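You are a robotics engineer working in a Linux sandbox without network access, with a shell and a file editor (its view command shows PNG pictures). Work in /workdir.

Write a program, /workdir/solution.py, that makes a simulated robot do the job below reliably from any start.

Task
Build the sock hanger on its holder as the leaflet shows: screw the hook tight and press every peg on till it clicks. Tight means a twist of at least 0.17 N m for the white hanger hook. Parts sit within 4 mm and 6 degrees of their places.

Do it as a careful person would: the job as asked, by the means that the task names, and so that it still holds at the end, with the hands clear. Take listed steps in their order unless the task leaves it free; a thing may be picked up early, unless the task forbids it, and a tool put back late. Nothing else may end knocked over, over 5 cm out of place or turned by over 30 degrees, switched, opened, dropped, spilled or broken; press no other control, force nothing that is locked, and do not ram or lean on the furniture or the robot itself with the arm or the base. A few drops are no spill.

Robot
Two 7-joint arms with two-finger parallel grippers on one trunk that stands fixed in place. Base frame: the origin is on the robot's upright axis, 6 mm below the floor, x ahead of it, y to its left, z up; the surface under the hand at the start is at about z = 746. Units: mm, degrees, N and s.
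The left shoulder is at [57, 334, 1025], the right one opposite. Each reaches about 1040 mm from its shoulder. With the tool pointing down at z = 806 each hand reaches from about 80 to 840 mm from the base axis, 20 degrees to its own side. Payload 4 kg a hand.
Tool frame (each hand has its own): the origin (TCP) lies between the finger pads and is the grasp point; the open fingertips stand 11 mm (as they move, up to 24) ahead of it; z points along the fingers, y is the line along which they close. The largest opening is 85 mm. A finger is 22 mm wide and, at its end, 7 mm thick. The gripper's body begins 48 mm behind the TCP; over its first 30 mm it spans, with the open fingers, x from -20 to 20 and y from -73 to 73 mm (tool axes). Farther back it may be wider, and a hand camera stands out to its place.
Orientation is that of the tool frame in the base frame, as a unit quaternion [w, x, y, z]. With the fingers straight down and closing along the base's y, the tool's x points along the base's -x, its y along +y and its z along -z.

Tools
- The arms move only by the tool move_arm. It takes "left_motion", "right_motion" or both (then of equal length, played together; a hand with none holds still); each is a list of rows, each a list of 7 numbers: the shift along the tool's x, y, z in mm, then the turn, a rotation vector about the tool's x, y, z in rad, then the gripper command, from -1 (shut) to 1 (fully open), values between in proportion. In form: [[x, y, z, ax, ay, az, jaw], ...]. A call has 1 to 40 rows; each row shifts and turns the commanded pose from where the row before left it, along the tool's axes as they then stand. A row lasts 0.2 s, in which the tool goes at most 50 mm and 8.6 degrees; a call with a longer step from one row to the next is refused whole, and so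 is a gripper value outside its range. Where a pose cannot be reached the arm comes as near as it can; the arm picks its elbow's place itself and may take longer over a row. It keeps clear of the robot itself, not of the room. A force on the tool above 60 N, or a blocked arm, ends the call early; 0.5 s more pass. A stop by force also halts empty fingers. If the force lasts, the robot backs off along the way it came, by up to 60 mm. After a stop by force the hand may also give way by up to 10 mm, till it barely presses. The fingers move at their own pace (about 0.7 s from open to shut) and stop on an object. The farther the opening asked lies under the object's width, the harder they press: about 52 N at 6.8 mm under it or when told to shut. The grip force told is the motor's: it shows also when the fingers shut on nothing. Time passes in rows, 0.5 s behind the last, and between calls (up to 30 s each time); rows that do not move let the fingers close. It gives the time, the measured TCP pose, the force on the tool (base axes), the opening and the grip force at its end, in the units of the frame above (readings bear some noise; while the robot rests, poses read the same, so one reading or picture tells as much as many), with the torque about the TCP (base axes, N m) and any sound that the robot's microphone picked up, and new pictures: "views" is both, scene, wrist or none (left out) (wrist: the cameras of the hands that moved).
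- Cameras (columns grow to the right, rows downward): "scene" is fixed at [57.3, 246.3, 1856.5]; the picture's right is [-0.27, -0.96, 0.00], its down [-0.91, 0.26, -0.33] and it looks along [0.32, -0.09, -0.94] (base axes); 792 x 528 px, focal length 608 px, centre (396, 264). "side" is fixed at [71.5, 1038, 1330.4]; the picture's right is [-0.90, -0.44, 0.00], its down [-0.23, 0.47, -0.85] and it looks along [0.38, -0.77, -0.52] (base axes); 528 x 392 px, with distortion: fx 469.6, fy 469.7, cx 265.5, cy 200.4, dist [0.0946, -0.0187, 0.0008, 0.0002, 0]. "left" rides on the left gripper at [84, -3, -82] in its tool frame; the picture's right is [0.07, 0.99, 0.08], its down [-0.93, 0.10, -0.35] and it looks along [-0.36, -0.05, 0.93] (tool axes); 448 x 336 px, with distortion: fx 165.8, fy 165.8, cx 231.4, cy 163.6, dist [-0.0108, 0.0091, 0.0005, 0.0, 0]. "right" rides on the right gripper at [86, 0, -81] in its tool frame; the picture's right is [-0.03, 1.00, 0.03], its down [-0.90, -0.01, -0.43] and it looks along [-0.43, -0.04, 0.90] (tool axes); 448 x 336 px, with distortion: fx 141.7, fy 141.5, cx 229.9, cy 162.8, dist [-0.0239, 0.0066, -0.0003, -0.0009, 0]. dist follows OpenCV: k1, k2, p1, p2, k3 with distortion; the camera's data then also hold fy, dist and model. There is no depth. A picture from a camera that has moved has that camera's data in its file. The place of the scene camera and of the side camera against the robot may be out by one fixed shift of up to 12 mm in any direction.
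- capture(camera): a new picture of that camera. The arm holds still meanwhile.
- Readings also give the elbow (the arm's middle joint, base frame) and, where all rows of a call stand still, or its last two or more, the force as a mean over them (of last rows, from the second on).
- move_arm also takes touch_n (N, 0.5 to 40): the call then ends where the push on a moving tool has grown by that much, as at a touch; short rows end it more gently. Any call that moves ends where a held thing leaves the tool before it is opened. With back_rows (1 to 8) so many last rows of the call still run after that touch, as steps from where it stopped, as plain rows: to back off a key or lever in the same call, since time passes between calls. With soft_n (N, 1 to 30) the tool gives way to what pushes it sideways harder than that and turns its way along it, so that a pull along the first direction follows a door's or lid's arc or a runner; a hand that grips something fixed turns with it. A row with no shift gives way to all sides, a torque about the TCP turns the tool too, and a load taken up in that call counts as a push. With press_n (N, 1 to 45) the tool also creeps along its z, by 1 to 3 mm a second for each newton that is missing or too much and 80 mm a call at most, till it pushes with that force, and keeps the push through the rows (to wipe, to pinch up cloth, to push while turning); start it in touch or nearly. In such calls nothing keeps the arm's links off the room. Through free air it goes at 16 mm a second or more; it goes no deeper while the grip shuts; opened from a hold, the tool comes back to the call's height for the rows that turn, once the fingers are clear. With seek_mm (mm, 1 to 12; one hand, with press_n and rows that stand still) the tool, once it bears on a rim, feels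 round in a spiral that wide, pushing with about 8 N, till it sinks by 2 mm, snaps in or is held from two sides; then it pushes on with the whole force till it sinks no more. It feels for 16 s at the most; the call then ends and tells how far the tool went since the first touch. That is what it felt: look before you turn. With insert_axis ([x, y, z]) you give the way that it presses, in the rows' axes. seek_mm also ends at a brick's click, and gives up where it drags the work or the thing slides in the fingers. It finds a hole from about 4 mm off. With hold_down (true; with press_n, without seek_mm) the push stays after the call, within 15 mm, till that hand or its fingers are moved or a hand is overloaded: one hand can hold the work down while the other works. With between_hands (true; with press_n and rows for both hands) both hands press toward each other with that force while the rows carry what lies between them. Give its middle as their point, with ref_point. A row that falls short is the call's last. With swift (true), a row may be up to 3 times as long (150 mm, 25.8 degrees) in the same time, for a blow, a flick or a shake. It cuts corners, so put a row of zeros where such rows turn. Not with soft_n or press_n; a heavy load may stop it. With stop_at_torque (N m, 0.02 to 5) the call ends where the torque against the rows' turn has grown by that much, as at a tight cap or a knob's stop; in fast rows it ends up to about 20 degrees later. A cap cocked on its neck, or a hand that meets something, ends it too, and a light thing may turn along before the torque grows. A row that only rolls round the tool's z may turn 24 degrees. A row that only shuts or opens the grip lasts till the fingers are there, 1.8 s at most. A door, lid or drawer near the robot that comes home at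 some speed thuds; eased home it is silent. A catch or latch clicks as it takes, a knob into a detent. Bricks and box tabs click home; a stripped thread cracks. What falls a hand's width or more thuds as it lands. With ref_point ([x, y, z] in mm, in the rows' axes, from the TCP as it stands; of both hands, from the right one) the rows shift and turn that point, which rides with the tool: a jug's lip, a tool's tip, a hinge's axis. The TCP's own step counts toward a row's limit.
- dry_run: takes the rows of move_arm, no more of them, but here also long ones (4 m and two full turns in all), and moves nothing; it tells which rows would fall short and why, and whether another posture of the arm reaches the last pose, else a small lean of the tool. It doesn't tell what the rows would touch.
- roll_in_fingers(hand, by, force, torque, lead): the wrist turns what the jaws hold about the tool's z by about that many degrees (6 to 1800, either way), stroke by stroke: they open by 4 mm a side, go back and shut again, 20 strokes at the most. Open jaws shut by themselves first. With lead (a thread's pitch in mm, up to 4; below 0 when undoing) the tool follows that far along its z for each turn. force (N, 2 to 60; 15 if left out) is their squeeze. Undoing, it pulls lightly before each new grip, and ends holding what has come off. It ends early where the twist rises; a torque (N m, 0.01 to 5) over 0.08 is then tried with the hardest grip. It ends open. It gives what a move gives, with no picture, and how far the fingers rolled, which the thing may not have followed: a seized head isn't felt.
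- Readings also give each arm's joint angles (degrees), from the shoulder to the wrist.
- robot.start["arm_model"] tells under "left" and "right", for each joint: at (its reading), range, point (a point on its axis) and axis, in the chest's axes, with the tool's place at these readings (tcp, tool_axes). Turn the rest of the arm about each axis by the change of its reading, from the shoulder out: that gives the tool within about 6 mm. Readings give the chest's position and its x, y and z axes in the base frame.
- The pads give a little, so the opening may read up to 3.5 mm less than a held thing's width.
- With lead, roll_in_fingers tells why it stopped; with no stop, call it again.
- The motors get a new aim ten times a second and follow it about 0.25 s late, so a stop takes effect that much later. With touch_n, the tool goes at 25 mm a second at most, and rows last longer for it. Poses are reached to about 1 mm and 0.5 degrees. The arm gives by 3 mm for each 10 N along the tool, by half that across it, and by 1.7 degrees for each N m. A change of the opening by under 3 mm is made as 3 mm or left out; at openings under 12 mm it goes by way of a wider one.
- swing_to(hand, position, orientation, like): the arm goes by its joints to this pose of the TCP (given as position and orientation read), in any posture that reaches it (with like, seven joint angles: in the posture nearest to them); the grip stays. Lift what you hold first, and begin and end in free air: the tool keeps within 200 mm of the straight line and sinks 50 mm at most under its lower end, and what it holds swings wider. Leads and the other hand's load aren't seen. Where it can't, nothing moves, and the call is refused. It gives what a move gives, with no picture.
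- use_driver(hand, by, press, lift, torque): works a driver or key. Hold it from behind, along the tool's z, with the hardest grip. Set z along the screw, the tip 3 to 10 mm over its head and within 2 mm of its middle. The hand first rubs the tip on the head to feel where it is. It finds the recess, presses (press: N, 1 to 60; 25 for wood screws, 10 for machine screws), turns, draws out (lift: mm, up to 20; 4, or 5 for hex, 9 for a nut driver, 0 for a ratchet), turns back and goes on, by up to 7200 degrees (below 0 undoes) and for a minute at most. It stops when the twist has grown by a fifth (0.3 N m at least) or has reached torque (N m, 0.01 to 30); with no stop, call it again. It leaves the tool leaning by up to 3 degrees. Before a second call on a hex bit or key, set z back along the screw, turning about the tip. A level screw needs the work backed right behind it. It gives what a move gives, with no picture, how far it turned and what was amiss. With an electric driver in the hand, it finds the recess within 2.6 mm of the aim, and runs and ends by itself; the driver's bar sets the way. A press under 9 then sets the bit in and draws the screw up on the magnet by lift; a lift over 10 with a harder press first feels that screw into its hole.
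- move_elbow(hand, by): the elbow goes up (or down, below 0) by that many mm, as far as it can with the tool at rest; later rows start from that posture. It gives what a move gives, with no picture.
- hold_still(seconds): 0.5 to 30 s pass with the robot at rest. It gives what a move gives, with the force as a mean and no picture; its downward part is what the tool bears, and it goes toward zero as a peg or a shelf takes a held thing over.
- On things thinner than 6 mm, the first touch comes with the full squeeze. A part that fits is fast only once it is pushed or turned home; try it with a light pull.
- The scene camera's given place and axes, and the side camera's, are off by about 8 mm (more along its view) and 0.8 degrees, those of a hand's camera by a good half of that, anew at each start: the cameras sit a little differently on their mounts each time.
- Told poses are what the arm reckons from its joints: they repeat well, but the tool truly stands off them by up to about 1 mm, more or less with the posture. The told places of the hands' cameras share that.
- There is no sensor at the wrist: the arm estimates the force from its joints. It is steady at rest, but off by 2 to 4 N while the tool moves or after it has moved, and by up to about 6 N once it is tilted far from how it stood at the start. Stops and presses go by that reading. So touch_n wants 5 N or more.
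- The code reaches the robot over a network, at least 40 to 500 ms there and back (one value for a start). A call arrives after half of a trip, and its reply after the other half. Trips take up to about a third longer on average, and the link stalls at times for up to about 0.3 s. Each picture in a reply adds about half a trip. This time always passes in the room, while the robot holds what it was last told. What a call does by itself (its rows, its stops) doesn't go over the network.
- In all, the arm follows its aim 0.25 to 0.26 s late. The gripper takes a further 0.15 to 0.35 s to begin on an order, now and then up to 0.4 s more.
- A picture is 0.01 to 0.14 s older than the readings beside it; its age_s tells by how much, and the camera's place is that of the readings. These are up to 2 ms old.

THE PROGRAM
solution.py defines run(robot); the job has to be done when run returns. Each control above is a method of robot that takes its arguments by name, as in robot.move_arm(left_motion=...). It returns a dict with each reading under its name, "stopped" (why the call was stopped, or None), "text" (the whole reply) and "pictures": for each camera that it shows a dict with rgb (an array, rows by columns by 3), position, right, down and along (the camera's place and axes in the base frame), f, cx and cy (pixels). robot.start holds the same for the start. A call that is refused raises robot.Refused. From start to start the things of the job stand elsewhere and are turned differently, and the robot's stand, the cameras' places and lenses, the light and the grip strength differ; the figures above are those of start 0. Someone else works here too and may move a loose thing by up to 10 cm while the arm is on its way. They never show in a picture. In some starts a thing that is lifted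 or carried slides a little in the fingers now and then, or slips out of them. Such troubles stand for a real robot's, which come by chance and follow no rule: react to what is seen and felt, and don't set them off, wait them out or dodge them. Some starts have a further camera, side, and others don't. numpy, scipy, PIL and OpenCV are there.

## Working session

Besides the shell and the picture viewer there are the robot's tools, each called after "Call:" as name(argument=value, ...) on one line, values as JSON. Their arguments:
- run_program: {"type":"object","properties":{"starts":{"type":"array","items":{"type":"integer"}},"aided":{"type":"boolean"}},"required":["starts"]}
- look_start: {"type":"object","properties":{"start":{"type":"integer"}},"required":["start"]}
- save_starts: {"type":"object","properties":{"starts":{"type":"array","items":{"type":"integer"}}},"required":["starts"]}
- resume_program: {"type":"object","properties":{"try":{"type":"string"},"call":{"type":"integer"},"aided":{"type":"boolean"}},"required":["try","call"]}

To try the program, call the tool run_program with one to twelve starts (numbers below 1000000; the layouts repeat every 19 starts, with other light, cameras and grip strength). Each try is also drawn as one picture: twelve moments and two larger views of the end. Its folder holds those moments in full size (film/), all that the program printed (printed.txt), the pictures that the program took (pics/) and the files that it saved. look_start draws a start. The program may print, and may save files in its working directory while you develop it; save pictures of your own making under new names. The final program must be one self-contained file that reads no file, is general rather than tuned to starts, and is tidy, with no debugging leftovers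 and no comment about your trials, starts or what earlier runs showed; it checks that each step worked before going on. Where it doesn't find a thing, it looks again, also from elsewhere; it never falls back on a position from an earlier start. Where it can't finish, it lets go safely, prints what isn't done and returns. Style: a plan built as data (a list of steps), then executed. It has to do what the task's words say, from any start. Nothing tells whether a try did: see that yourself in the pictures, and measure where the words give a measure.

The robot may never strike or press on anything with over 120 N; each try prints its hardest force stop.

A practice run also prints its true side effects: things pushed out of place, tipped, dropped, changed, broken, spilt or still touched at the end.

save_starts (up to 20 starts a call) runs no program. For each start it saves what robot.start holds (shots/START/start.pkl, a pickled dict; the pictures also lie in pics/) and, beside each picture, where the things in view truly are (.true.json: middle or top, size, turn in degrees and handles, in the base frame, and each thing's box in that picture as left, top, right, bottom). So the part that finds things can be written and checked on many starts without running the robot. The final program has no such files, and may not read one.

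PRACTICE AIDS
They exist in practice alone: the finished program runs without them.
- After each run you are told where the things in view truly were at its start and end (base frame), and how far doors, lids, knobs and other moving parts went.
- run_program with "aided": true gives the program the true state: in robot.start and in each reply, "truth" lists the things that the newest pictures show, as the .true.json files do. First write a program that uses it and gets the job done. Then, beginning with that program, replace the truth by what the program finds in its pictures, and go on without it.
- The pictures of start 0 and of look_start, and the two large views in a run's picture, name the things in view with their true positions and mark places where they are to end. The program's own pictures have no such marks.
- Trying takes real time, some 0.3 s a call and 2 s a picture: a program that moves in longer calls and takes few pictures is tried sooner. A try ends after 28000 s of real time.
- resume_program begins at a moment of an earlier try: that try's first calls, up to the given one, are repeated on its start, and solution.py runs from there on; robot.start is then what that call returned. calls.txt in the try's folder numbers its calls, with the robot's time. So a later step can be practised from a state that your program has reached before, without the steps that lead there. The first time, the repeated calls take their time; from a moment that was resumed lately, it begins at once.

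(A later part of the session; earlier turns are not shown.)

```bash
cd /workdir; grep "STEP\| > [cls]\|Could\|snap" runs/026_start29/out.txt | grep -v "sight skew"| cut -c1-170; grep -B4 "found no way" runs/026_start29/out.txt runs/024_start26/out.txt -h | cut -c1-150
```

```text
STEP press on inner peg 1 0 cpu 0 call 0
 > choose right at [606.8, -289.0, 792.7] to [414.2, -43.8, 865.9] arm tilt 0 w 20
 > confirm true[0.4, -0.5, -0.7] -1 t0 [0.0, -0.8, 0.0, -0.2, 0.0, 0.2] q0.89
Could not press on inner peg 1 yet: FORCED DROP 0.59
STEP press on inner peg 1 1 cpu 4 call 15
 > search_round [490.9, -141.8, 835.0] [] peg true[-0.1, -0.5, 0.4] 0 t73 False
 > choose left at [414.2, -149.5, 769.3] to [531.4, 382.0, 787.7] holder tilt 0 w 17
 > lower True [-0.6, -0.7, 0.2, -0.2, 0.1, 0.0]
 > search_round [530.3, 341.7, 769.7] [] peg true[-0.2, 0.1, -0.2] -1 t90 False
 > choose left at [530.9, 344.2, 756.9] to [496.4, 100.1, 865.9] arm tilt 24 w 13
 > confirm true[-0.5, 0.1, -0.4] 0 t90 [0.2, 0.3, -0.0, 0.1, -0.0, -1.2] q0.62
 > sight_load true[-0.5, -0.5, 0.6] -2 t1 [-0.2, -0.4, -0.0, 0.0, 0.4, -0.0] q0.79
 > sight_load true[0.1, 0.0, -0.4] -2 t1 [-0.1, -0.3, 0.0, 0.0, -0.5, -0.0] q0.50
  1034 move l [484 101 875] err [0.2, -0.2, 4.9] 0.3 F[-3.3, -0.6, -0.1] Tz 0.18 gap 12.8 touch_n=6 stopped in row 10 (left hand): the force on  heard: snap
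 > lower True [-0.2, -0.2, -0.1, 0.2, -0.1, -0.3]
 > check true[-0.2, -1.2, -0.1] -3 t0 [-0.4, 0.2, 0.2] q0.98
STEP press on inner peg 2 0 cpu 33 call 71
 > choose right at [530.6, -200.8, 792.4] to [414.2, -43.8, 865.9] arm tilt 12 w 20
 > confirm true[0.3, -0.4, -0.4] -1 t0 [0.4, -0.0, -0.0, 0.2, -0.0, 0.2] q0.83
Could not press on inner peg 2 yet: FORCED DROP 0.17
STEP press on inner peg 2 1 cpu 36 call 86
 > search_round [509.5, -173.2, 835.0] [] peg true[-0.4, -3.2, 1.0] -1 t90 False
 > choose right at [603.3, -125.9, 760.3] to [344.4, 160.0, 1028.9] holder tilt 97 w 19
Could not press on inner peg 2 yet: it found no way there; nothing moved
 > lower True [0.1, 0.5, -0.2, -0.1, 0.1, -0.2]
STEP press on inner peg 2 2 cpu 61 call 114
 > search_round [430.4, 269.7, 760.6] [] peg true[-0.6, 0.8, 0.2] 1 t90 False
 > choose left at [430.6, 270.4, 756.2] to [541.3, 383.4, 766.8] holder tilt 0 w 17
 > lower False [0.6, -4.8, 0.2, 0.2, -0.1, -0.1]
 > search_round [529.6, 341.6, 755.7] [] peg true[-0.5, 0.4, 0.5] -1 t90 False
 > choose left at [530.4, 341.6, 756.7] to [412.6, 50.9, 865.9] arm tilt 24 w 13
 > confirm true[-0.9, 0.4, 0.7] 0 t90 [-0.2, 0.5, -0.0, -0.2, -0.0, -0.7] q0.57
 > sight_load true[-0.5, 0.2, 0.0] -3 t2 [-0.1, -0.7, 0.0, 0.0, -0.2, 0.0] q0.82
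 > sight_load true[-0.2, 0.8, -0.0] -3 t1 [0.0, -0.3, 0.0, 0.0, -0.9, -0.0] q0.55
  1362 move l [407  41 876] err [0.2, -0.2, 4.7] 0.3 F[-1.7, 1.6, -0.5] Tz -0.14 gap 12.8 touch_n=6 stopped in row 10 (left hand): the force on  heard: snap
 > lower True [-0.2, 0.0, -0.3, -0.1, -0.2, -0.1]
 > check true[0.2, -0.3, -0.1] -4 t0 [1.0, -0.1, 1.0] q0.99
STEP press on inner peg 3 0 cpu 82 call 167
 > choose left at [382.4, -239.3, 792.5] to [414.2, -43.8, 865.9] arm tilt 0 w 20
 > confirm true[0.9, 0.5, -0.5] 1 t0 [0.1, 1.4, -0.0, -0.4, -0.0, 0.1] q0.95
Could not press on inner peg 3 yet: FORCED DROP 0.36
STEP press on inner peg 3 1 cpu 85 call 181
 > search_round [391.9, -166.2, 835.0] [] peg true[-0.0, -0.8, 0.1] 1 t86 False
 > choose right at [469.1, -144.4, 751.5] to [350.0, 165.6, 1028.9] holder tilt 111 w 23
Could not press on inner peg 3 yet: it found no way there; nothing moved
 > lower True [-0.2, 0.0, 0.2, -0.1, -0.1, -0.0]
STEP press on inner peg 3 2 cpu 101 call 211
 > search_round [391.5, 281.5, 755.0] [('peg', 'pink', 1)] peg true[0.2, -0.3, -0.1] -4 t0 True
 > search_round [390.0, 273.2, 752.4] [('peg', 'pink', 1)] peg true[0.2, -0.3, -0.1] -4 t0 True
 > search_round [416.1, -302.4, 805.0] [('peg', 'pink', 1)] peg true[0.2, -0.3, -0.1] -4 t0 True
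Could not press on inner peg 3 yet: not found: 1 peg
STEP press on inner peg 3 3 cpu 108 call 262
 > search_round [392.0, 276.4, 753.3] [('peg', 'pink', 1)] peg true[0.2, -0.3, -0.1] -4 t0 True
 > search_round [417.9, 67.5, 805.0] [('peg', 'pink', 1)] peg true[0.2, -0.3, -0.1] -4 t0 True
Could not press on inner peg 3 yet: not found: 1 peg
STEP press on inner peg 3 4 cpu 114 call 303
 > search_round [427.0, 75.0, 805.0] [('peg', 'pink', 1)] peg true[0.2, -0.3, -0.1] -4 t0 True
Could not press on inner peg 3 yet: not found: 1 peg
  1150 move r [ 587 -136  772] err [0.0, 0.0, 0.2] 0.0 F[-1.8, 1.9, -0.9] Tz -0.33 gap 14.3 
  1154 move r [ 594 -136  830] err [0.1, 0.2, 0.2] 0.4 F[-0.9, 1.4, -1.4] Tz -0.22 gap 14.3 touch_n=11 
  1156 move r [ 594 -136 1075] err [-0.7, -0.4, -0.3] 0.1 F[-1.0, 2.3, -0.4] Tz -0.15 gap 14.3 
  1156-1162 swing r [ 490  -80 1012] by 94 dq 1 err 0.7 gap 14.3 [56, 44, 0, 73, 46, 96, -63] 
Could not press on inner peg 2 yet: it found no way there; nothing moved
--
  1456 move r [ 428 -139  774] err [-0.1, 0.3, 0.7] 0.1 F[-0.9, 2.6, 1.7] Tz -0.29 gap 14.3 
  1462 move r [ 412 -123  864] err [-0.3, -0.1, -0.5] 0.2 F[-1.6, 0.1, -1.5] Tz -0.14 gap 14.3 touch_n=11 
  1463 move r [ 411 -123 1003] err [-0.2, -0.7, 0.7] 0.1 F[-2.2, 2.3, -1.9] Tz -0.21 gap 14.3 
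  1463-1467 swing r [ 472 -123  985] by 56 dq 1 err 0.7 gap 14.3 [84, 46, 24, 116, 72, 70, 22] 
Could not press on inner peg 3 yet: it found no way there; nothing moved
--
  334 move l [387 216 804] err [0.0, 0.0, 0.0] 0.0 F[1.4, -0.1, 0.4] Tz 0.05 gap 8.1 
  335 move l [387 216 829] err [0.6, 0.1, 0.7] 0.2 F[1.2, -0.9, 0.1] Tz -0.15 gap 8.1 
  336 move l [387 216 854] err [-0.7, 0.0, 0.6] 0.2 F[1.1, -0.6, -0.2] Tz -0.18 gap 8.1 
  338 move l [386 216 925] err [0.4, 0.3, 0.5] 0.1 F[1.8, 0.3, -1.0] Tz -0.12 gap 8.1 
Could not set the hook on the hub yet: it found no way there; nothing moved
```

```bash
cd /workdir && wc -l src/*.py && cat b.sh && cat src/70_rig.py src/75_move.py
```

```text
    88 src/10_geom.py
   115 src/20_kin.py
   191 src/25_shapes.py
   115 src/30_pic.py
   146 src/40_fit.py
    90 src/50_holder.py
    61 src/55_leaflet.py
    98 src/60_find.py
   157 src/65_bench.py
   111 src/70_rig.py
   172 src/75_move.py
   201 src/80_plan.py
   366 src/85_work.py
   203 src/90_job.py
  2114 total
cd /workdir; cat src/*.py dev/rec.py $1 > solution.py; python -c "import ast;ast.parse(open('/workdir/solution.py').read())"
# ---------------------------------------------------------------- the robot

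OPEN, SHUT = 85.0, 0.0
SIDE = {"left": 1.0, "right": -1.0}
OTHER = {"left": "right", "right": "left"}


class Rig:
    """The robot's controls in terms of poses. `aim` follows each hand's commanded pose."""

    def __init__(self, robot):
        self.robot, self.now = robot, dict(robot.start)
        chest = frame(self.now["chest position"], np.array(self.now["chest axes"]).T)
        self.arms = {hand: Kinematics(self.now["arm_model"][hand], chest) for hand in HANDS}
        self.aim = {hand: self.pose(hand) for hand in HANDS}
        self.opening = {hand: OPEN for hand in HANDS}
        self.mounts = {hand: [] for hand in HANDS}
        self.fix = {camera: np.eye(4) for camera in HANDS + ("scene", "side")}
        self.sounds = []

    def pose(self, hand):
        w, *xyz = self.now[hand + "_orientation"]
        return frame(self.now[hand + "_position"], Rotation.from_quat([*xyz, w]).as_matrix())

    def joints(self, hand):
        return np.array(self.now[hand + "_joint angles"], float)

    def gap(self, hand):
        return float(np.clip(self.now[hand + "_finger_gap"], SHUT, OPEN))

    def twist(self, hand):
        return self.now[hand + "_ft_torque"][2]

    def force(self, hand):
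        return np.array(self.now[hand + "_ft_force"], float)

    def clicked(self):
        return any("snap" in sound or "click" in sound for sound in self.sounds)

    def mount(self, hand):
        """The told place of the hand's camera in the tool's frame."""
        mean = np.mean(self.mounts[hand], 0)
        left, _, right = np.linalg.svd(mean[:3, :3])
        return frame(mean[:3, 3], left @ right)

    def body(self, camera):
        """Solids of the robot that may stand in a camera's view."""
        solids = []
        for hand in HANDS:
            parts = gripper(round(self.gap(hand))).solids
            solids += placed(self.pose(hand), parts[:7] if hand == camera else parts)
            if hand != camera:
                joints = self.arms[hand].forward(self.joints(hand)[None])[1][0, [0, 1, 3, 5]]
                for a, b in zip(joints, joints[1:]):
                    solids += [box(-45, 45, -45, 45, -45, 45) + point for point in np.linspace(a, b, 6)]
        return solids

    def shot(self, camera, picture):
        shot = Shot(picture, camera, self.fix[camera])
        shot.robot = self.body(camera)
        if camera in HANDS:
            self.mounts[camera].append(inverse(self.pose(camera)) @ shot.told)
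            shot.tool = shot.told @ inverse(self.mount(camera))
        return shot

    def capture(self, camera):
        return self.shot(camera, self.robot.capture(camera=camera)["pictures"][camera])

    def _note(self, reply):
        self.now.update(reply)
        self.sounds += [line.lower() for line in reply["text"].splitlines() if line.startswith("heard")]

    def rows(self, hand, poses, step=48.0, angle=8.4):
        jaw, rows = self.opening[hand] / OPEN * 2 - 1, []
        for a, b in zip([self.aim[hand]] + poses, poses):
            count = max(1, int(np.ceil(np.max(np.divide(apart(a, b), (step, angle))))))
            stops = [between(a, b, share) for share in np.linspace(0, 1, count + 1)]
            for move in (inverse(p) @ q for p, q in zip(stops, stops[1:])):
                rows.append([*move[:3, 3].tolist(), *np.radians(turn_of(move)).tolist(), jaw])
        return rows

    def move(self, hand, poses, step=48.0, angle=8.4, rest=0, **options):
        """Go through the poses in straight lines; tells why the robot stopped, if it did."""
        rows = self.rows(hand, poses + poses[-1:] * rest, step, angle)
        for first in range(0, len(rows), 40):
            self._note(self.robot.move_arm(**{hand + "_motion": rows[first:first + 40]}, **options))
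            if self.now["stopped"]:
                break
        reached = self.pose(hand)
        astray = self.now["stopped"] or options or max(apart(reached, poses[-1])) > 1.5
        self.aim[hand] = reached if astray else between(poses[-1], reached, 0.3)
        return self.now["stopped"]

    def shift(self, hand, by):
        return self.move(hand, [shift(*by) @ self.aim[hand]], step=4)

    def stay(self, hand, rows=1, **options):
        return self.move(hand, [self.aim[hand]], rest=rows - 1, **options)

    def grip(self, hand, opening):
        self.opening[hand] = float(opening)
        return self.stay(hand)

    def swing(self, hand, pose, posture):
        x, y, z, w = Rotation.from_matrix(pose[:3, :3]).as_quat().tolist()
        self._note(self.robot.swing_to(hand=hand, position=pose[:3, 3].tolist(), orientation=[w, x, y, z],
                                       like=posture.tolist()))
        self.aim[hand] = self.pose(hand)
        return self.now["stopped"]


# ---------------------------------------------------------------- moving clear of everything

AMPLE = 25.0


class Space:
    """What a hand has to keep clear of: clouds of points, the table, and the table's two ends."""

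    def __init__(self, clouds, table, ends):
        self.clouds, self.table, self.ends = clouds, table, ends
        self.lows, self.highs = (np.array([pick(cloud, 0) for cloud in clouds]) for pick in (np.min, np.max))

    def room(self, shape, pose, above=1.0):
        """The gap round a shape at a pose, up to AMPLE; it has to stay `above` the table."""
        corners = apply(pose, shape.corners)
        low, high = corners.min(0), corners.max(0)
        if low[2] < self.table + above or low[1] < self.ends[0] or high[1] > self.ends[1]:
            return -AMPLE
        near = np.flatnonzero(((self.highs > low - AMPLE) & (self.lows < high + AMPLE)).all(1))
        points = apply(inverse(pose), np.vstack([self.clouds[i] for i in near] + [np.empty((0, 3))]))
        points = points[((points > shape.corners.min(0) - AMPLE) & (points < shape.corners.max(0) + AMPLE)).all(1)]
        return min(shape.distance(points).min(), AMPLE) if len(points) else AMPLE

    def floor(self, place):
        """The level of whatever lies under a place."""
        points = np.vstack(self.clouds)
        return points[(np.linalg.norm((points - place)[:, :2], axis=1) < 6) & (points[:, 2] < place[2] + 3), 2].max(initial=self.table)

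    def escape(self, pose, riders):
        """Poses by which a tool and the shapes that ride on it get back and up into the open; empty if no way is found."""
        def room(at):
            return min(self.room(shape, shift(*at) @ pose @ offset, -5) for shape, offset in riders)

        steps = [step for step in itertools.product((-8, 0, 8), (-8, 0, 8), (0, 8)) if any(step)]
        queue, known, away = [(0.0, [(0, 0, 0)], room((0, 0, 0)))], {(0, 0, 0)}, Z - pose[:3, 2]
        while queue and len(known) < 500:
            _, path, before = heapq.heappop(queue)
            if all(room(path[-1] + rise * Z) > 12 for rise in range(0, 200, 20)):
                return [shift(*at) @ pose for at in path + [path[-1] + 30 * Z]]
            for at in {tuple(np.add(path[-1], step)) for step in steps} - known:
                known.add(at)
                if (gap := room(at)) >= min(before, 3):
                    heapq.heappush(queue, (np.hypot(*at[:2]) / 4 - away @ at - 2 * min(gap, 12), path + [at], gap))
        return []


class Mover:
    """Takes the hands from place to place.

    `loads` holds, for each hand, a thing and its pose in the tool. While one hand works the other is parked, unless it
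    has a load or is `leaning` on something.
    """

    def __init__(self, rig, bench):
        self.rig, self.bench = rig, bench
        self.loads, self.parked, self.leaning = {}, set(), set()
        middle = bench.hub.pose[1, 3]
        self.ends = min(-490, middle - 600), max(490, middle + 750)
        rig.arms["right"].rightmost = self.ends[0] + 55
        self.parking = {}
        for hand, side in SIDE.items():
            pose = shift(400, side * max(400, side * middle + 460), bench.table + 400) @ FINGERS_DOWN
            self.parking[hand] = pose, rig.arms[hand].best([pose])[0]

    def is_busy(self, hand):
        return hand in self.loads or hand in self.leaning

    def best(self, hand, poses, alone=False):
        """The best posture for the poses beside the other arm, and its cost."""
        other = OTHER[hand]
        posture = self.rig.joints(other) if self.is_busy(other) and not alone else self.parking[other][1]
        return self.rig.arms[hand].best(poses, self.rig.arms[other].links(tuple(posture)))

    def space(self, *without, hands=()):
        clouds = [apply(thing.pose, thing.shape.skin) for thing in self.bench.things if thing not in without]
        clouds += [apply(self.rig.pose(hand), gripper(round(self.rig.gap(hand))).skin) for hand in hands]
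        return Space(clouds, self.bench.table, self.ends)

    def _is_free(self, hand, space, postures):
        """Whether the hand, its load and its arm stay clear while the joints go from posture to posture."""
        rig, other = self.rig, OTHER[hand]
        path = np.vstack([np.linspace(a, b, int(np.abs((b - a) * [3, 3, 3, 3, 2, 2, 1]).max() / 8) + 2)
                          for a, b in zip(postures, postures[1:])])
        poses, joints, _ = rig.arms[hand].forward(path)
        gaps = spacing(links(poses, joints), rig.arms[other].links(tuple(rig.joints(other))))
        if gaps.min() < min(ARM_ROOM, *gaps[[0, -1]]) - 3 or joints[1:, 3:, 1].min() < min(space.ends[0] + 45, joints[0, 3:, 1].min()):
            return False
        shapes = [(gripper(round(rig.gap(hand))), np.eye(4))]
        if hand in self.loads:
            shapes.append((self.loads[hand][0].shape, self.loads[hand][1]))
        for shape, offset in shapes:
            least = min(AMPLE, *(space.room(shape, pose @ offset) for pose in poses[[0, -1]])) - 3
            if any(space.room(shape, pose @ offset, 12) < least for pose in poses[1:-1]):
                return False
        return True

    def _routes(self, hand, goal, posture):
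        """Ways to the goal, the lowest first: a pose to rise to, and the postures to swing through from there."""
        arm, here, joints = self.rig.arms[hand], self.rig.aim[hand], self.rig.joints(hand)

        def lifted(pose, like):
            rises = [shift(z=rise) @ pose for rise in np.arange(35, self.bench.table + 470 - pose[2, 3], 35)]
            return [(pose, like)] + [(up, q) for up in rises if (q := arm.nearest(up, like)) is not None]

        pairs = sorted(itertools.product(lifted(here, joints), lifted(goal, posture)),
                       key=lambda pair: sum(pose[2, 3] ** 2 for pose, _ in pair))
        for (up, first), (_, last) in pairs:
            yield up, [first, last]
        for (up, first), (_, last) in pairs:
            yield up, [first, np.r_[self.parking[hand][1][:6], (first[6] + last[6]) / 2], last]

    def _legs(self, hand, first, last):
        """Postures that split a swing into legs that are nearly straight."""
        places = self.rig.arms[hand].forward(np.linspace(first, last, 13))[0][:, :3, 3]
        bulge = np.linalg.norm(places - np.linspace(places[0], places[-1], 13), axis=1).max()
        if bulge < 140 and places[:, 2].min() > places[[0, -1], 2].min() - 30:
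            return [last]
        return self._legs(hand, first, (first + last) / 2) + self._legs(hand, (first + last) / 2, last)

    def travel(self, hand, goal, posture):
        """Take the hand to the goal; tells whether there was a free way."""
        rig, arm = self.rig, self.rig.arms[hand]
        space = self.space(*self.loads.get(hand, ())[:1], hands=[OTHER[hand]])
        route = next((route for route in self._routes(hand, goal, posture) if self._is_free(hand, space, route[1])), None)
        if route is None:
            return False
        self.parked.discard(hand)
        up, postures = route
        if apart(up, rig.aim[hand])[0] > 1:
            self.line(hand, up)
        for leg in [leg for pair in zip(postures, postures[1:]) for leg in self._legs(hand, *pair)]:
            pose = goal if leg is posture else arm.forward(leg[None])[0][0]
            if stopped := rig.swing(hand, pose, leg):
                raise Trouble(f"the {hand} hand was stopped: {stopped}")
        if max(apart(rig.aim[hand], goal)) > 2:
            self.line(hand, goal, rest=1)
        return True

    def approach(self, hand, *poses):
        """Travel to the first pose, in a posture that suits the others too."""
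        self.park(OTHER[hand])
        posture, cost = self.best(hand, poses)
        if not (np.isfinite(cost) and self.travel(hand, poses[0], posture)):
            raise Trouble(f"no free way for the {hand} hand")

    def line(self, hand, *poses, **options):
        for path in (poses, poses[-1:], poses[-1:]):
            if stopped := self.rig.move(hand, list(path), **options):
                raise Trouble(f"the {hand} hand was stopped: {stopped}")
            if max(apart(self.rig.pose(hand), poses[-1])) < 1.8:
                return
        if max(apart(self.rig.pose(hand), poses[-1])) > 6:
            raise Trouble(f"the {hand} hand fell short of its aim")

    def park(self, hand):
        if hand not in self.parked and not self.is_busy(hand):
            if not self.travel(hand, *self.parking[hand]):
                raise Trouble(f"no free way aside for the {hand} hand")
            self.parked.add(hand)

    def look(self, hand, target, distance, roll=0.0, lean=(0, 0, 0)):
        """A list of one picture of a place, the camera being rolled and leant about as asked; empty if out of reach."""
        eye = self.rig.mount(hand)[:3, 3]
        self.park(OTHER[hand])
        outward, space = unit((target - self.rig.arms[hand].shoulder) * [1, 1, 0]), self.space(hands=[OTHER[hand]])
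        for farther, extra in itertools.product((0, 50, 100), (0, 12, -12, 24, -24, 36, 48)):
            pose = turn(np.cross(Z, lean - extra * outward)) @ turn((heading(outward) + roll) * Z) @ FINGERS_DOWN
            pose[:3, 3] = target - apply(pose, eye + (distance + farther) * turn(-14 * Y)[:3, 2])
            posture, cost = self.best(hand, [pose])
            if cost < 2 and space.room(gripper(round(self.rig.gap(hand))), pose, AMPLE) >= AMPLE and self.travel(hand, pose, posture):
                return [self.rig.capture(hand)]
        return []
```

```bash
cd /workdir && cat src/80_plan.py
```

```text
# ---------------------------------------------------------------- choosing part, hand, grasp and seat

HOVER, PLAY, BARRED, HOPELESS = 45.0, 11.0, 100.0, 25.0
LIFT = {"arm": 50.0, "hook": 50.0, "peg": 100.0}
HANDLE = {"arm": (101, 0, 6), "hook": (0, 0, 35), "peg": (0, -12.3, -64)}
Carry = namedtuple("Carry", "thing seat hand grasp")


class Grasp:
    """The tool's pose against a part, the width between the fingers there, and how awkward it is.

    The tool comes and goes straight down and up, unless the grasp has `ways` of its own for that.
    """

    def __init__(self, pose, width, cost, ways=None):
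        self.pose, self.width, self.cost, self.ways = pose, width, cost, ways
        self.opening = width + PLAY if width else SHUT


def pinches(at, width, cost, tilts, beyond=None, aside=0.0):
    """Grasps that close along the y axis of `at` and lean about it, with the camera on its +x side.

    The tips reach `beyond` its origin, which lies `aside` of their middle; or else they reach down to its level.
    """
    found = []
    for tilt in tilts:
        depth = -11 * np.tan(np.radians(abs(tilt))) if beyond is None else beyond
        pose = at @ turn(tilt * Y) @ shift(-aside * np.sign(tilt), 0, finger_tip(width) - depth) @ FINGERS_DOWN
        found.append(Grasp(pose, width, cost + (tilt / 40) ** 2 + max(tilt, 0) / 40))
    return found


@lru_cache(maxsize=None)
def grasps(kit, name):
    """The good ways to hold a part for fitting it."""
    size, tilts, found = kit.scale, (0, -12, -24, -36, -48, -58, 12, 24, 36), []
    for side in (0, 180):
        if name == "arm":
            for x, cost in ((42, 0), (54, 0.3), (101, 2)):
                found += pinches(upright((x * size, 0, 3), side), 8 * size, cost + (180 - side) / 200, tilts)
        elif name == "peg":
            found += pinches(upright((0, -3.6 * size, -7.5 * size), side), 20.2 * size, side / 900, tilts, 7.5 * size)
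            found += pinches(upright((0, 0, -12.5 * size), side + 90), 13 * size, 1.0, (0, -12, -24, -34, 12, 24))
        else:
            for angle in range(-84, 85, 12):
                wire = shift(z=Kit.RING_HEIGHT * size) @ turn(angle * Y) @ shift(z=Kit.RING_RADIUS * size)
                hidden = angle < -12 if side == 0 else angle > 12
                found += pinches(wire @ turn(side * Z), 2 * Kit.WIRE * size, (angle / 80) ** 2 + 3 * hidden, [0], 13.5)
    skin = getattr(kit, name).skin
    return [grasp for grasp in found if gripper(round(grasp.width + 4)).distance(apply(inverse(grasp.pose), skin)).min() > 0]


POKES = [poke for yaw in range(0, 360, 30) for poke in pinches(turn(yaw * Z), SHUT, 0, (0, -24, -38, -52, 24), 0, 9.5)]


def strokes(name, tool):
    """The tool's poses on its way straight down to a part or a seat."""
    return [shift(z=rise) @ tool for rise in (LIFT[name], LIFT[name] / 3, 0)]


class Planner:
    """Chooses carries. `failures` counts the troubles for each place, with each grasp and with each hand."""

    def __init__(self, mover):
        self.mover, self.bench, self.failures = mover, mover.bench, Counter()

    def blame(self, carry):
        self.failures.update(itertools.product(carry[:2], carry[2:]))

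    def crossing(self, hand, place):
        """The cost of reaching across, above all where the other hand may have to help."""
        across = -SIDE[hand] * place.pose[1, 3]
        if self.bench.overhangs(place):
            return max(across + SIDE[hand] * self.bench.hub.pose[1, 3], 0) / 40
        return max(across - 100, 0) / 100

    def costs(self, name, options, place, *without):
        """For each grasp and hand: how awkward it is at a part or seat, and the wrist's roll there."""
        mover, alone = self.mover, isinstance(place, Seat)
        busy = [hand for hand in HANDS if mover.is_busy(hand) and not alone]
        space = mover.space(*without, hands=busy)
        costs, rolls = np.full((len(options), 2), BARRED), np.zeros((len(options), 2))
        for number, grasp in enumerate(options):
            path = strokes(name, place.pose @ grasp.pose)
            _, lopsided, upward, _ = path[-1][2]
            if upward > 0.05 or abs(lopsided) > 0.35:
                continue
            for side, hand in enumerate(HANDS):
                posture, cost = mover.best(hand, path[::2], alone)
                cost += self.failures[place, grasp] + self.failures[place, hand] / 2 + self.crossing(hand, place)
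                costs[number, side], rolls[number, side] = BARRED if hand in busy else min(cost, BARRED), posture[6]
            if costs[number].min() < BARRED:
                room = min([space.room(gripper(round(grasp.opening)), pose) for pose in path]
                           + [space.room(gripper(round(grasp.width)), path[-1])])
                costs[number] += grasp.cost + max(0, 7 - room) / 4 + (room < 1) * HOPELESS + 1 + upward
        return costs, rolls

    def carry_costs(self, name, sources, seats, *without):
        """For each source, seat, good grasp and hand: the carry's cost. A peg's good grasps are known to clear its arm."""
        options = grasps(self.bench.kit, name)
        picks = np.array([self.costs(name, options, source, source, *without) for source in sources])[:, None]
        puts = np.array([self.costs(name, options, seat, *without, *[seat.parent] * (name == "peg"),
                                    *[source for source in sources if apart(source.pose, seat.pose)[0] < 30]) for seat in seats])[None]
        return (picks + puts)[:, :, 0] + np.abs(picks - puts)[:, :, 1] / 300 + [0.4 * (hand in self.mover.parked) for hand in HANDS]

    def choose(self, things, seats):
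        """The next carry, such that the other things can still reach the other seats. What is held out or has fallen goes first."""
        name, mover = things[0].name, self.mover
        urgent = ([thing for thing, _ in mover.loads.values()] + [thing for thing in things if thing.pose[2, 2] < 0.9])[:1]
        things = urgent or things
        costs = self.carry_costs(name, things, seats, *urgent)
        least = costs.min((2, 3))
        pairs = [pair for pair in zip(*linear_sum_assignment(least ** 1.5)) if least[pair] < HOPELESS]
        if not pairs:
            return self.detour(things[least.min(1).argmin()], seats)

        def carry(pair):
            number, side = np.unravel_index(costs[pair].argmin(), costs[pair].shape)
            return Carry(things[pair[0]], seats[pair[1]], HANDS[side], grasps(self.bench.kit, name)[number])

        def turn_in_line(pair):
            """Parts on or under the hanger go first, then those of the hand that is at work, the awkward ones first."""
            thing = things[pair[0]]
            reach = np.linalg.norm(apply(thing.pose, thing.shape.core)[:, :2] - self.bench.hub.pose[:2, 3], axis=1).min()
            return min(reach, 200 if name == "arm" else 160), carry(pair).hand in mover.parked, -least[pair]

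        return carry(min(pairs, key=turn_in_line))

    def snatches(self, thing):
        """Rough grasps that have room, the best first: the tool's pose, its opening, and how the fingers will turn the thing."""
        space, others, found = self.mover.space(), self.mover.space(thing), []
        points = apply(thing.pose, [self.bench.kit.scale * np.array(HANDLE[thing.name]), *thing.shape.core])
        for point, askew in itertools.product(points, range(-60, 61, 10)):
            at = upright([*point[:2], max(point[2] - 10, others.floor(point) + 2)], thing.heading + askew)
            turned, opening = at @ turn(askew * Z) @ inverse(at) @ thing.pose, 28 + abs(askew) // 5
            if askew and others.room(thing.shape, shift(z=6) @ turned) < 0:
                continue
            cost = abs(askew) / 8 + min(np.linalg.norm(point - points[0]), 20) / 6
            for side in (0, 180):
                for grasp in pinches(at @ turn(side * Z), 12, cost, (24, 0, -20, -36, -50, -62, -70), 0, 11):
                    if space.room(gripper(opening), grasp.pose) > 0.5:
                        room = others.room(gripper(opening), grasp.pose @ shift(z=-12))
                        found.append((grasp.cost - min(room, 7) / 2, grasp.pose, opening, turned))
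        return [entry[1:] for entry in sorted(found, key=lambda entry: entry[0])]

    def clearing(self, thing, hand, grasp, spots, onward=0.0):
        """The cost and the carry of laying a thing down on the best of the spots."""
        costs = np.array([self.costs(thing.name, [grasp], spot, thing)[0][0, HANDS.index(hand)] for spot in spots]) + onward
        return costs.min(), Carry(thing, spots[costs.argmin()], hand, grasp)

    def meeting(self, thing, hand, grasp):
        """The cost and the carry of holding a thing out upright, for the other hand to take it."""
        mover, arms, found = self.mover, self.mover.rig.arms, [(BARRED, thing.pose)]
        space, fingers = mover.space(thing), gripper(round(grasp.opening))
        giver = Space([apply(grasp.pose, fingers.skin)], -np.inf, (-np.inf, np.inf))
        takes = [take for take in grasps(self.bench.kit, thing.name) if take.cost < 1.2 and
                 min(giver.room(gripper(round(take.opening)), pose) for pose in strokes(thing.name, take.pose)) > 10]
        for x, y, z, yaw in itertools.product((350, 470), (-160, 0, 160), (240, 340), range(0, 360, 30)) if takes else ():
            pose = upright((x, y, self.bench.table + z), yaw) @ shift(*-thing.shape.middle)
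            tool = pose @ grasp.pose
            posture, cost = mover.best(hand, [tool, tool @ shift(z=-HOVER)])
            if cost < 2 and min(space.room(fingers, tool), space.room(thing.shape, pose)) >= AMPLE:
                beside = arms[hand].links(tuple(posture))
                costs = [arms[OTHER[hand]].best(strokes(thing.name, pose @ take.pose)[::2], beside)[1] for take in takes]
                found.append((cost + min(costs) + np.minimum(costs, 4).mean(), pose))
        cost, pose = min(found, key=lambda entry: entry[0])
        return cost, Carry(thing, self.bench.spot(pose), hand, grasp)

    def detour(self, thing, seats):
        """A carry that brings an awkwardly lying thing to where it will lie better, or else to the other hand."""
        mover, found = self.mover, []
        if mover.loads:
            raise Trouble(f"the other hand cannot take the {thing.name} over")
        spots, snatches = self.bench.spots(thing), self.snatches(thing)
        onward = np.minimum(self.carry_costs(thing.name, spots, seats, thing).min((1, 2, 3)) / 2, 15)
        for tool, opening, turned in snatches[:30]:
            fingers = gripper(opening), np.eye(4)
            way_in = mover.space().escape(tool, [fingers])[::-1] if len(found) < 6 else []
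            way_out = way_in and mover.space(thing).escape(shift(z=4) @ tool, [fingers, (thing.shape, inverse(tool) @ turned)])
            grasp = Grasp(inverse(turned) @ tool, opening - PLAY, len(found) / 2, (way_in, way_out))
            for hand in HANDS if way_out else ():
                reach = mover.best(hand, [way_in[0], tool, way_out[-1]])[1] + self.crossing(hand, thing)
                if reach < HOPELESS:
                    cost, carry = min(self.clearing(thing, hand, grasp, spots, onward), self.meeting(thing, hand, grasp),
                                      key=lambda entry: entry[0])
                    found += [(reach + cost + grasp.cost, carry)] * int(cost < HOPELESS)
        if not found:
            self.bench.forget(thing)
            raise Trouble(f"no hand can get at the loose {thing.name}")
        return min(found, key=lambda entry: entry[0])[1]

    def hold(self, things, options):
        """The easiest way for a free hand to get at one of these fitted parts."""
        costs = np.array([self.costs(thing.name, options, thing, thing)[0] for thing in things])
        costs += [0.4 * (hand in self.mover.parked) for hand in HANDS]
        which, number, side = np.unravel_index(costs.argmin(), costs.shape)
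        if costs.min() >= HOPELESS:
            raise Trouble(f"no free hand can get at a fitted {things[0].name}")
        return Carry(things[which], things[which].seat, HANDS[side], options[number])
```

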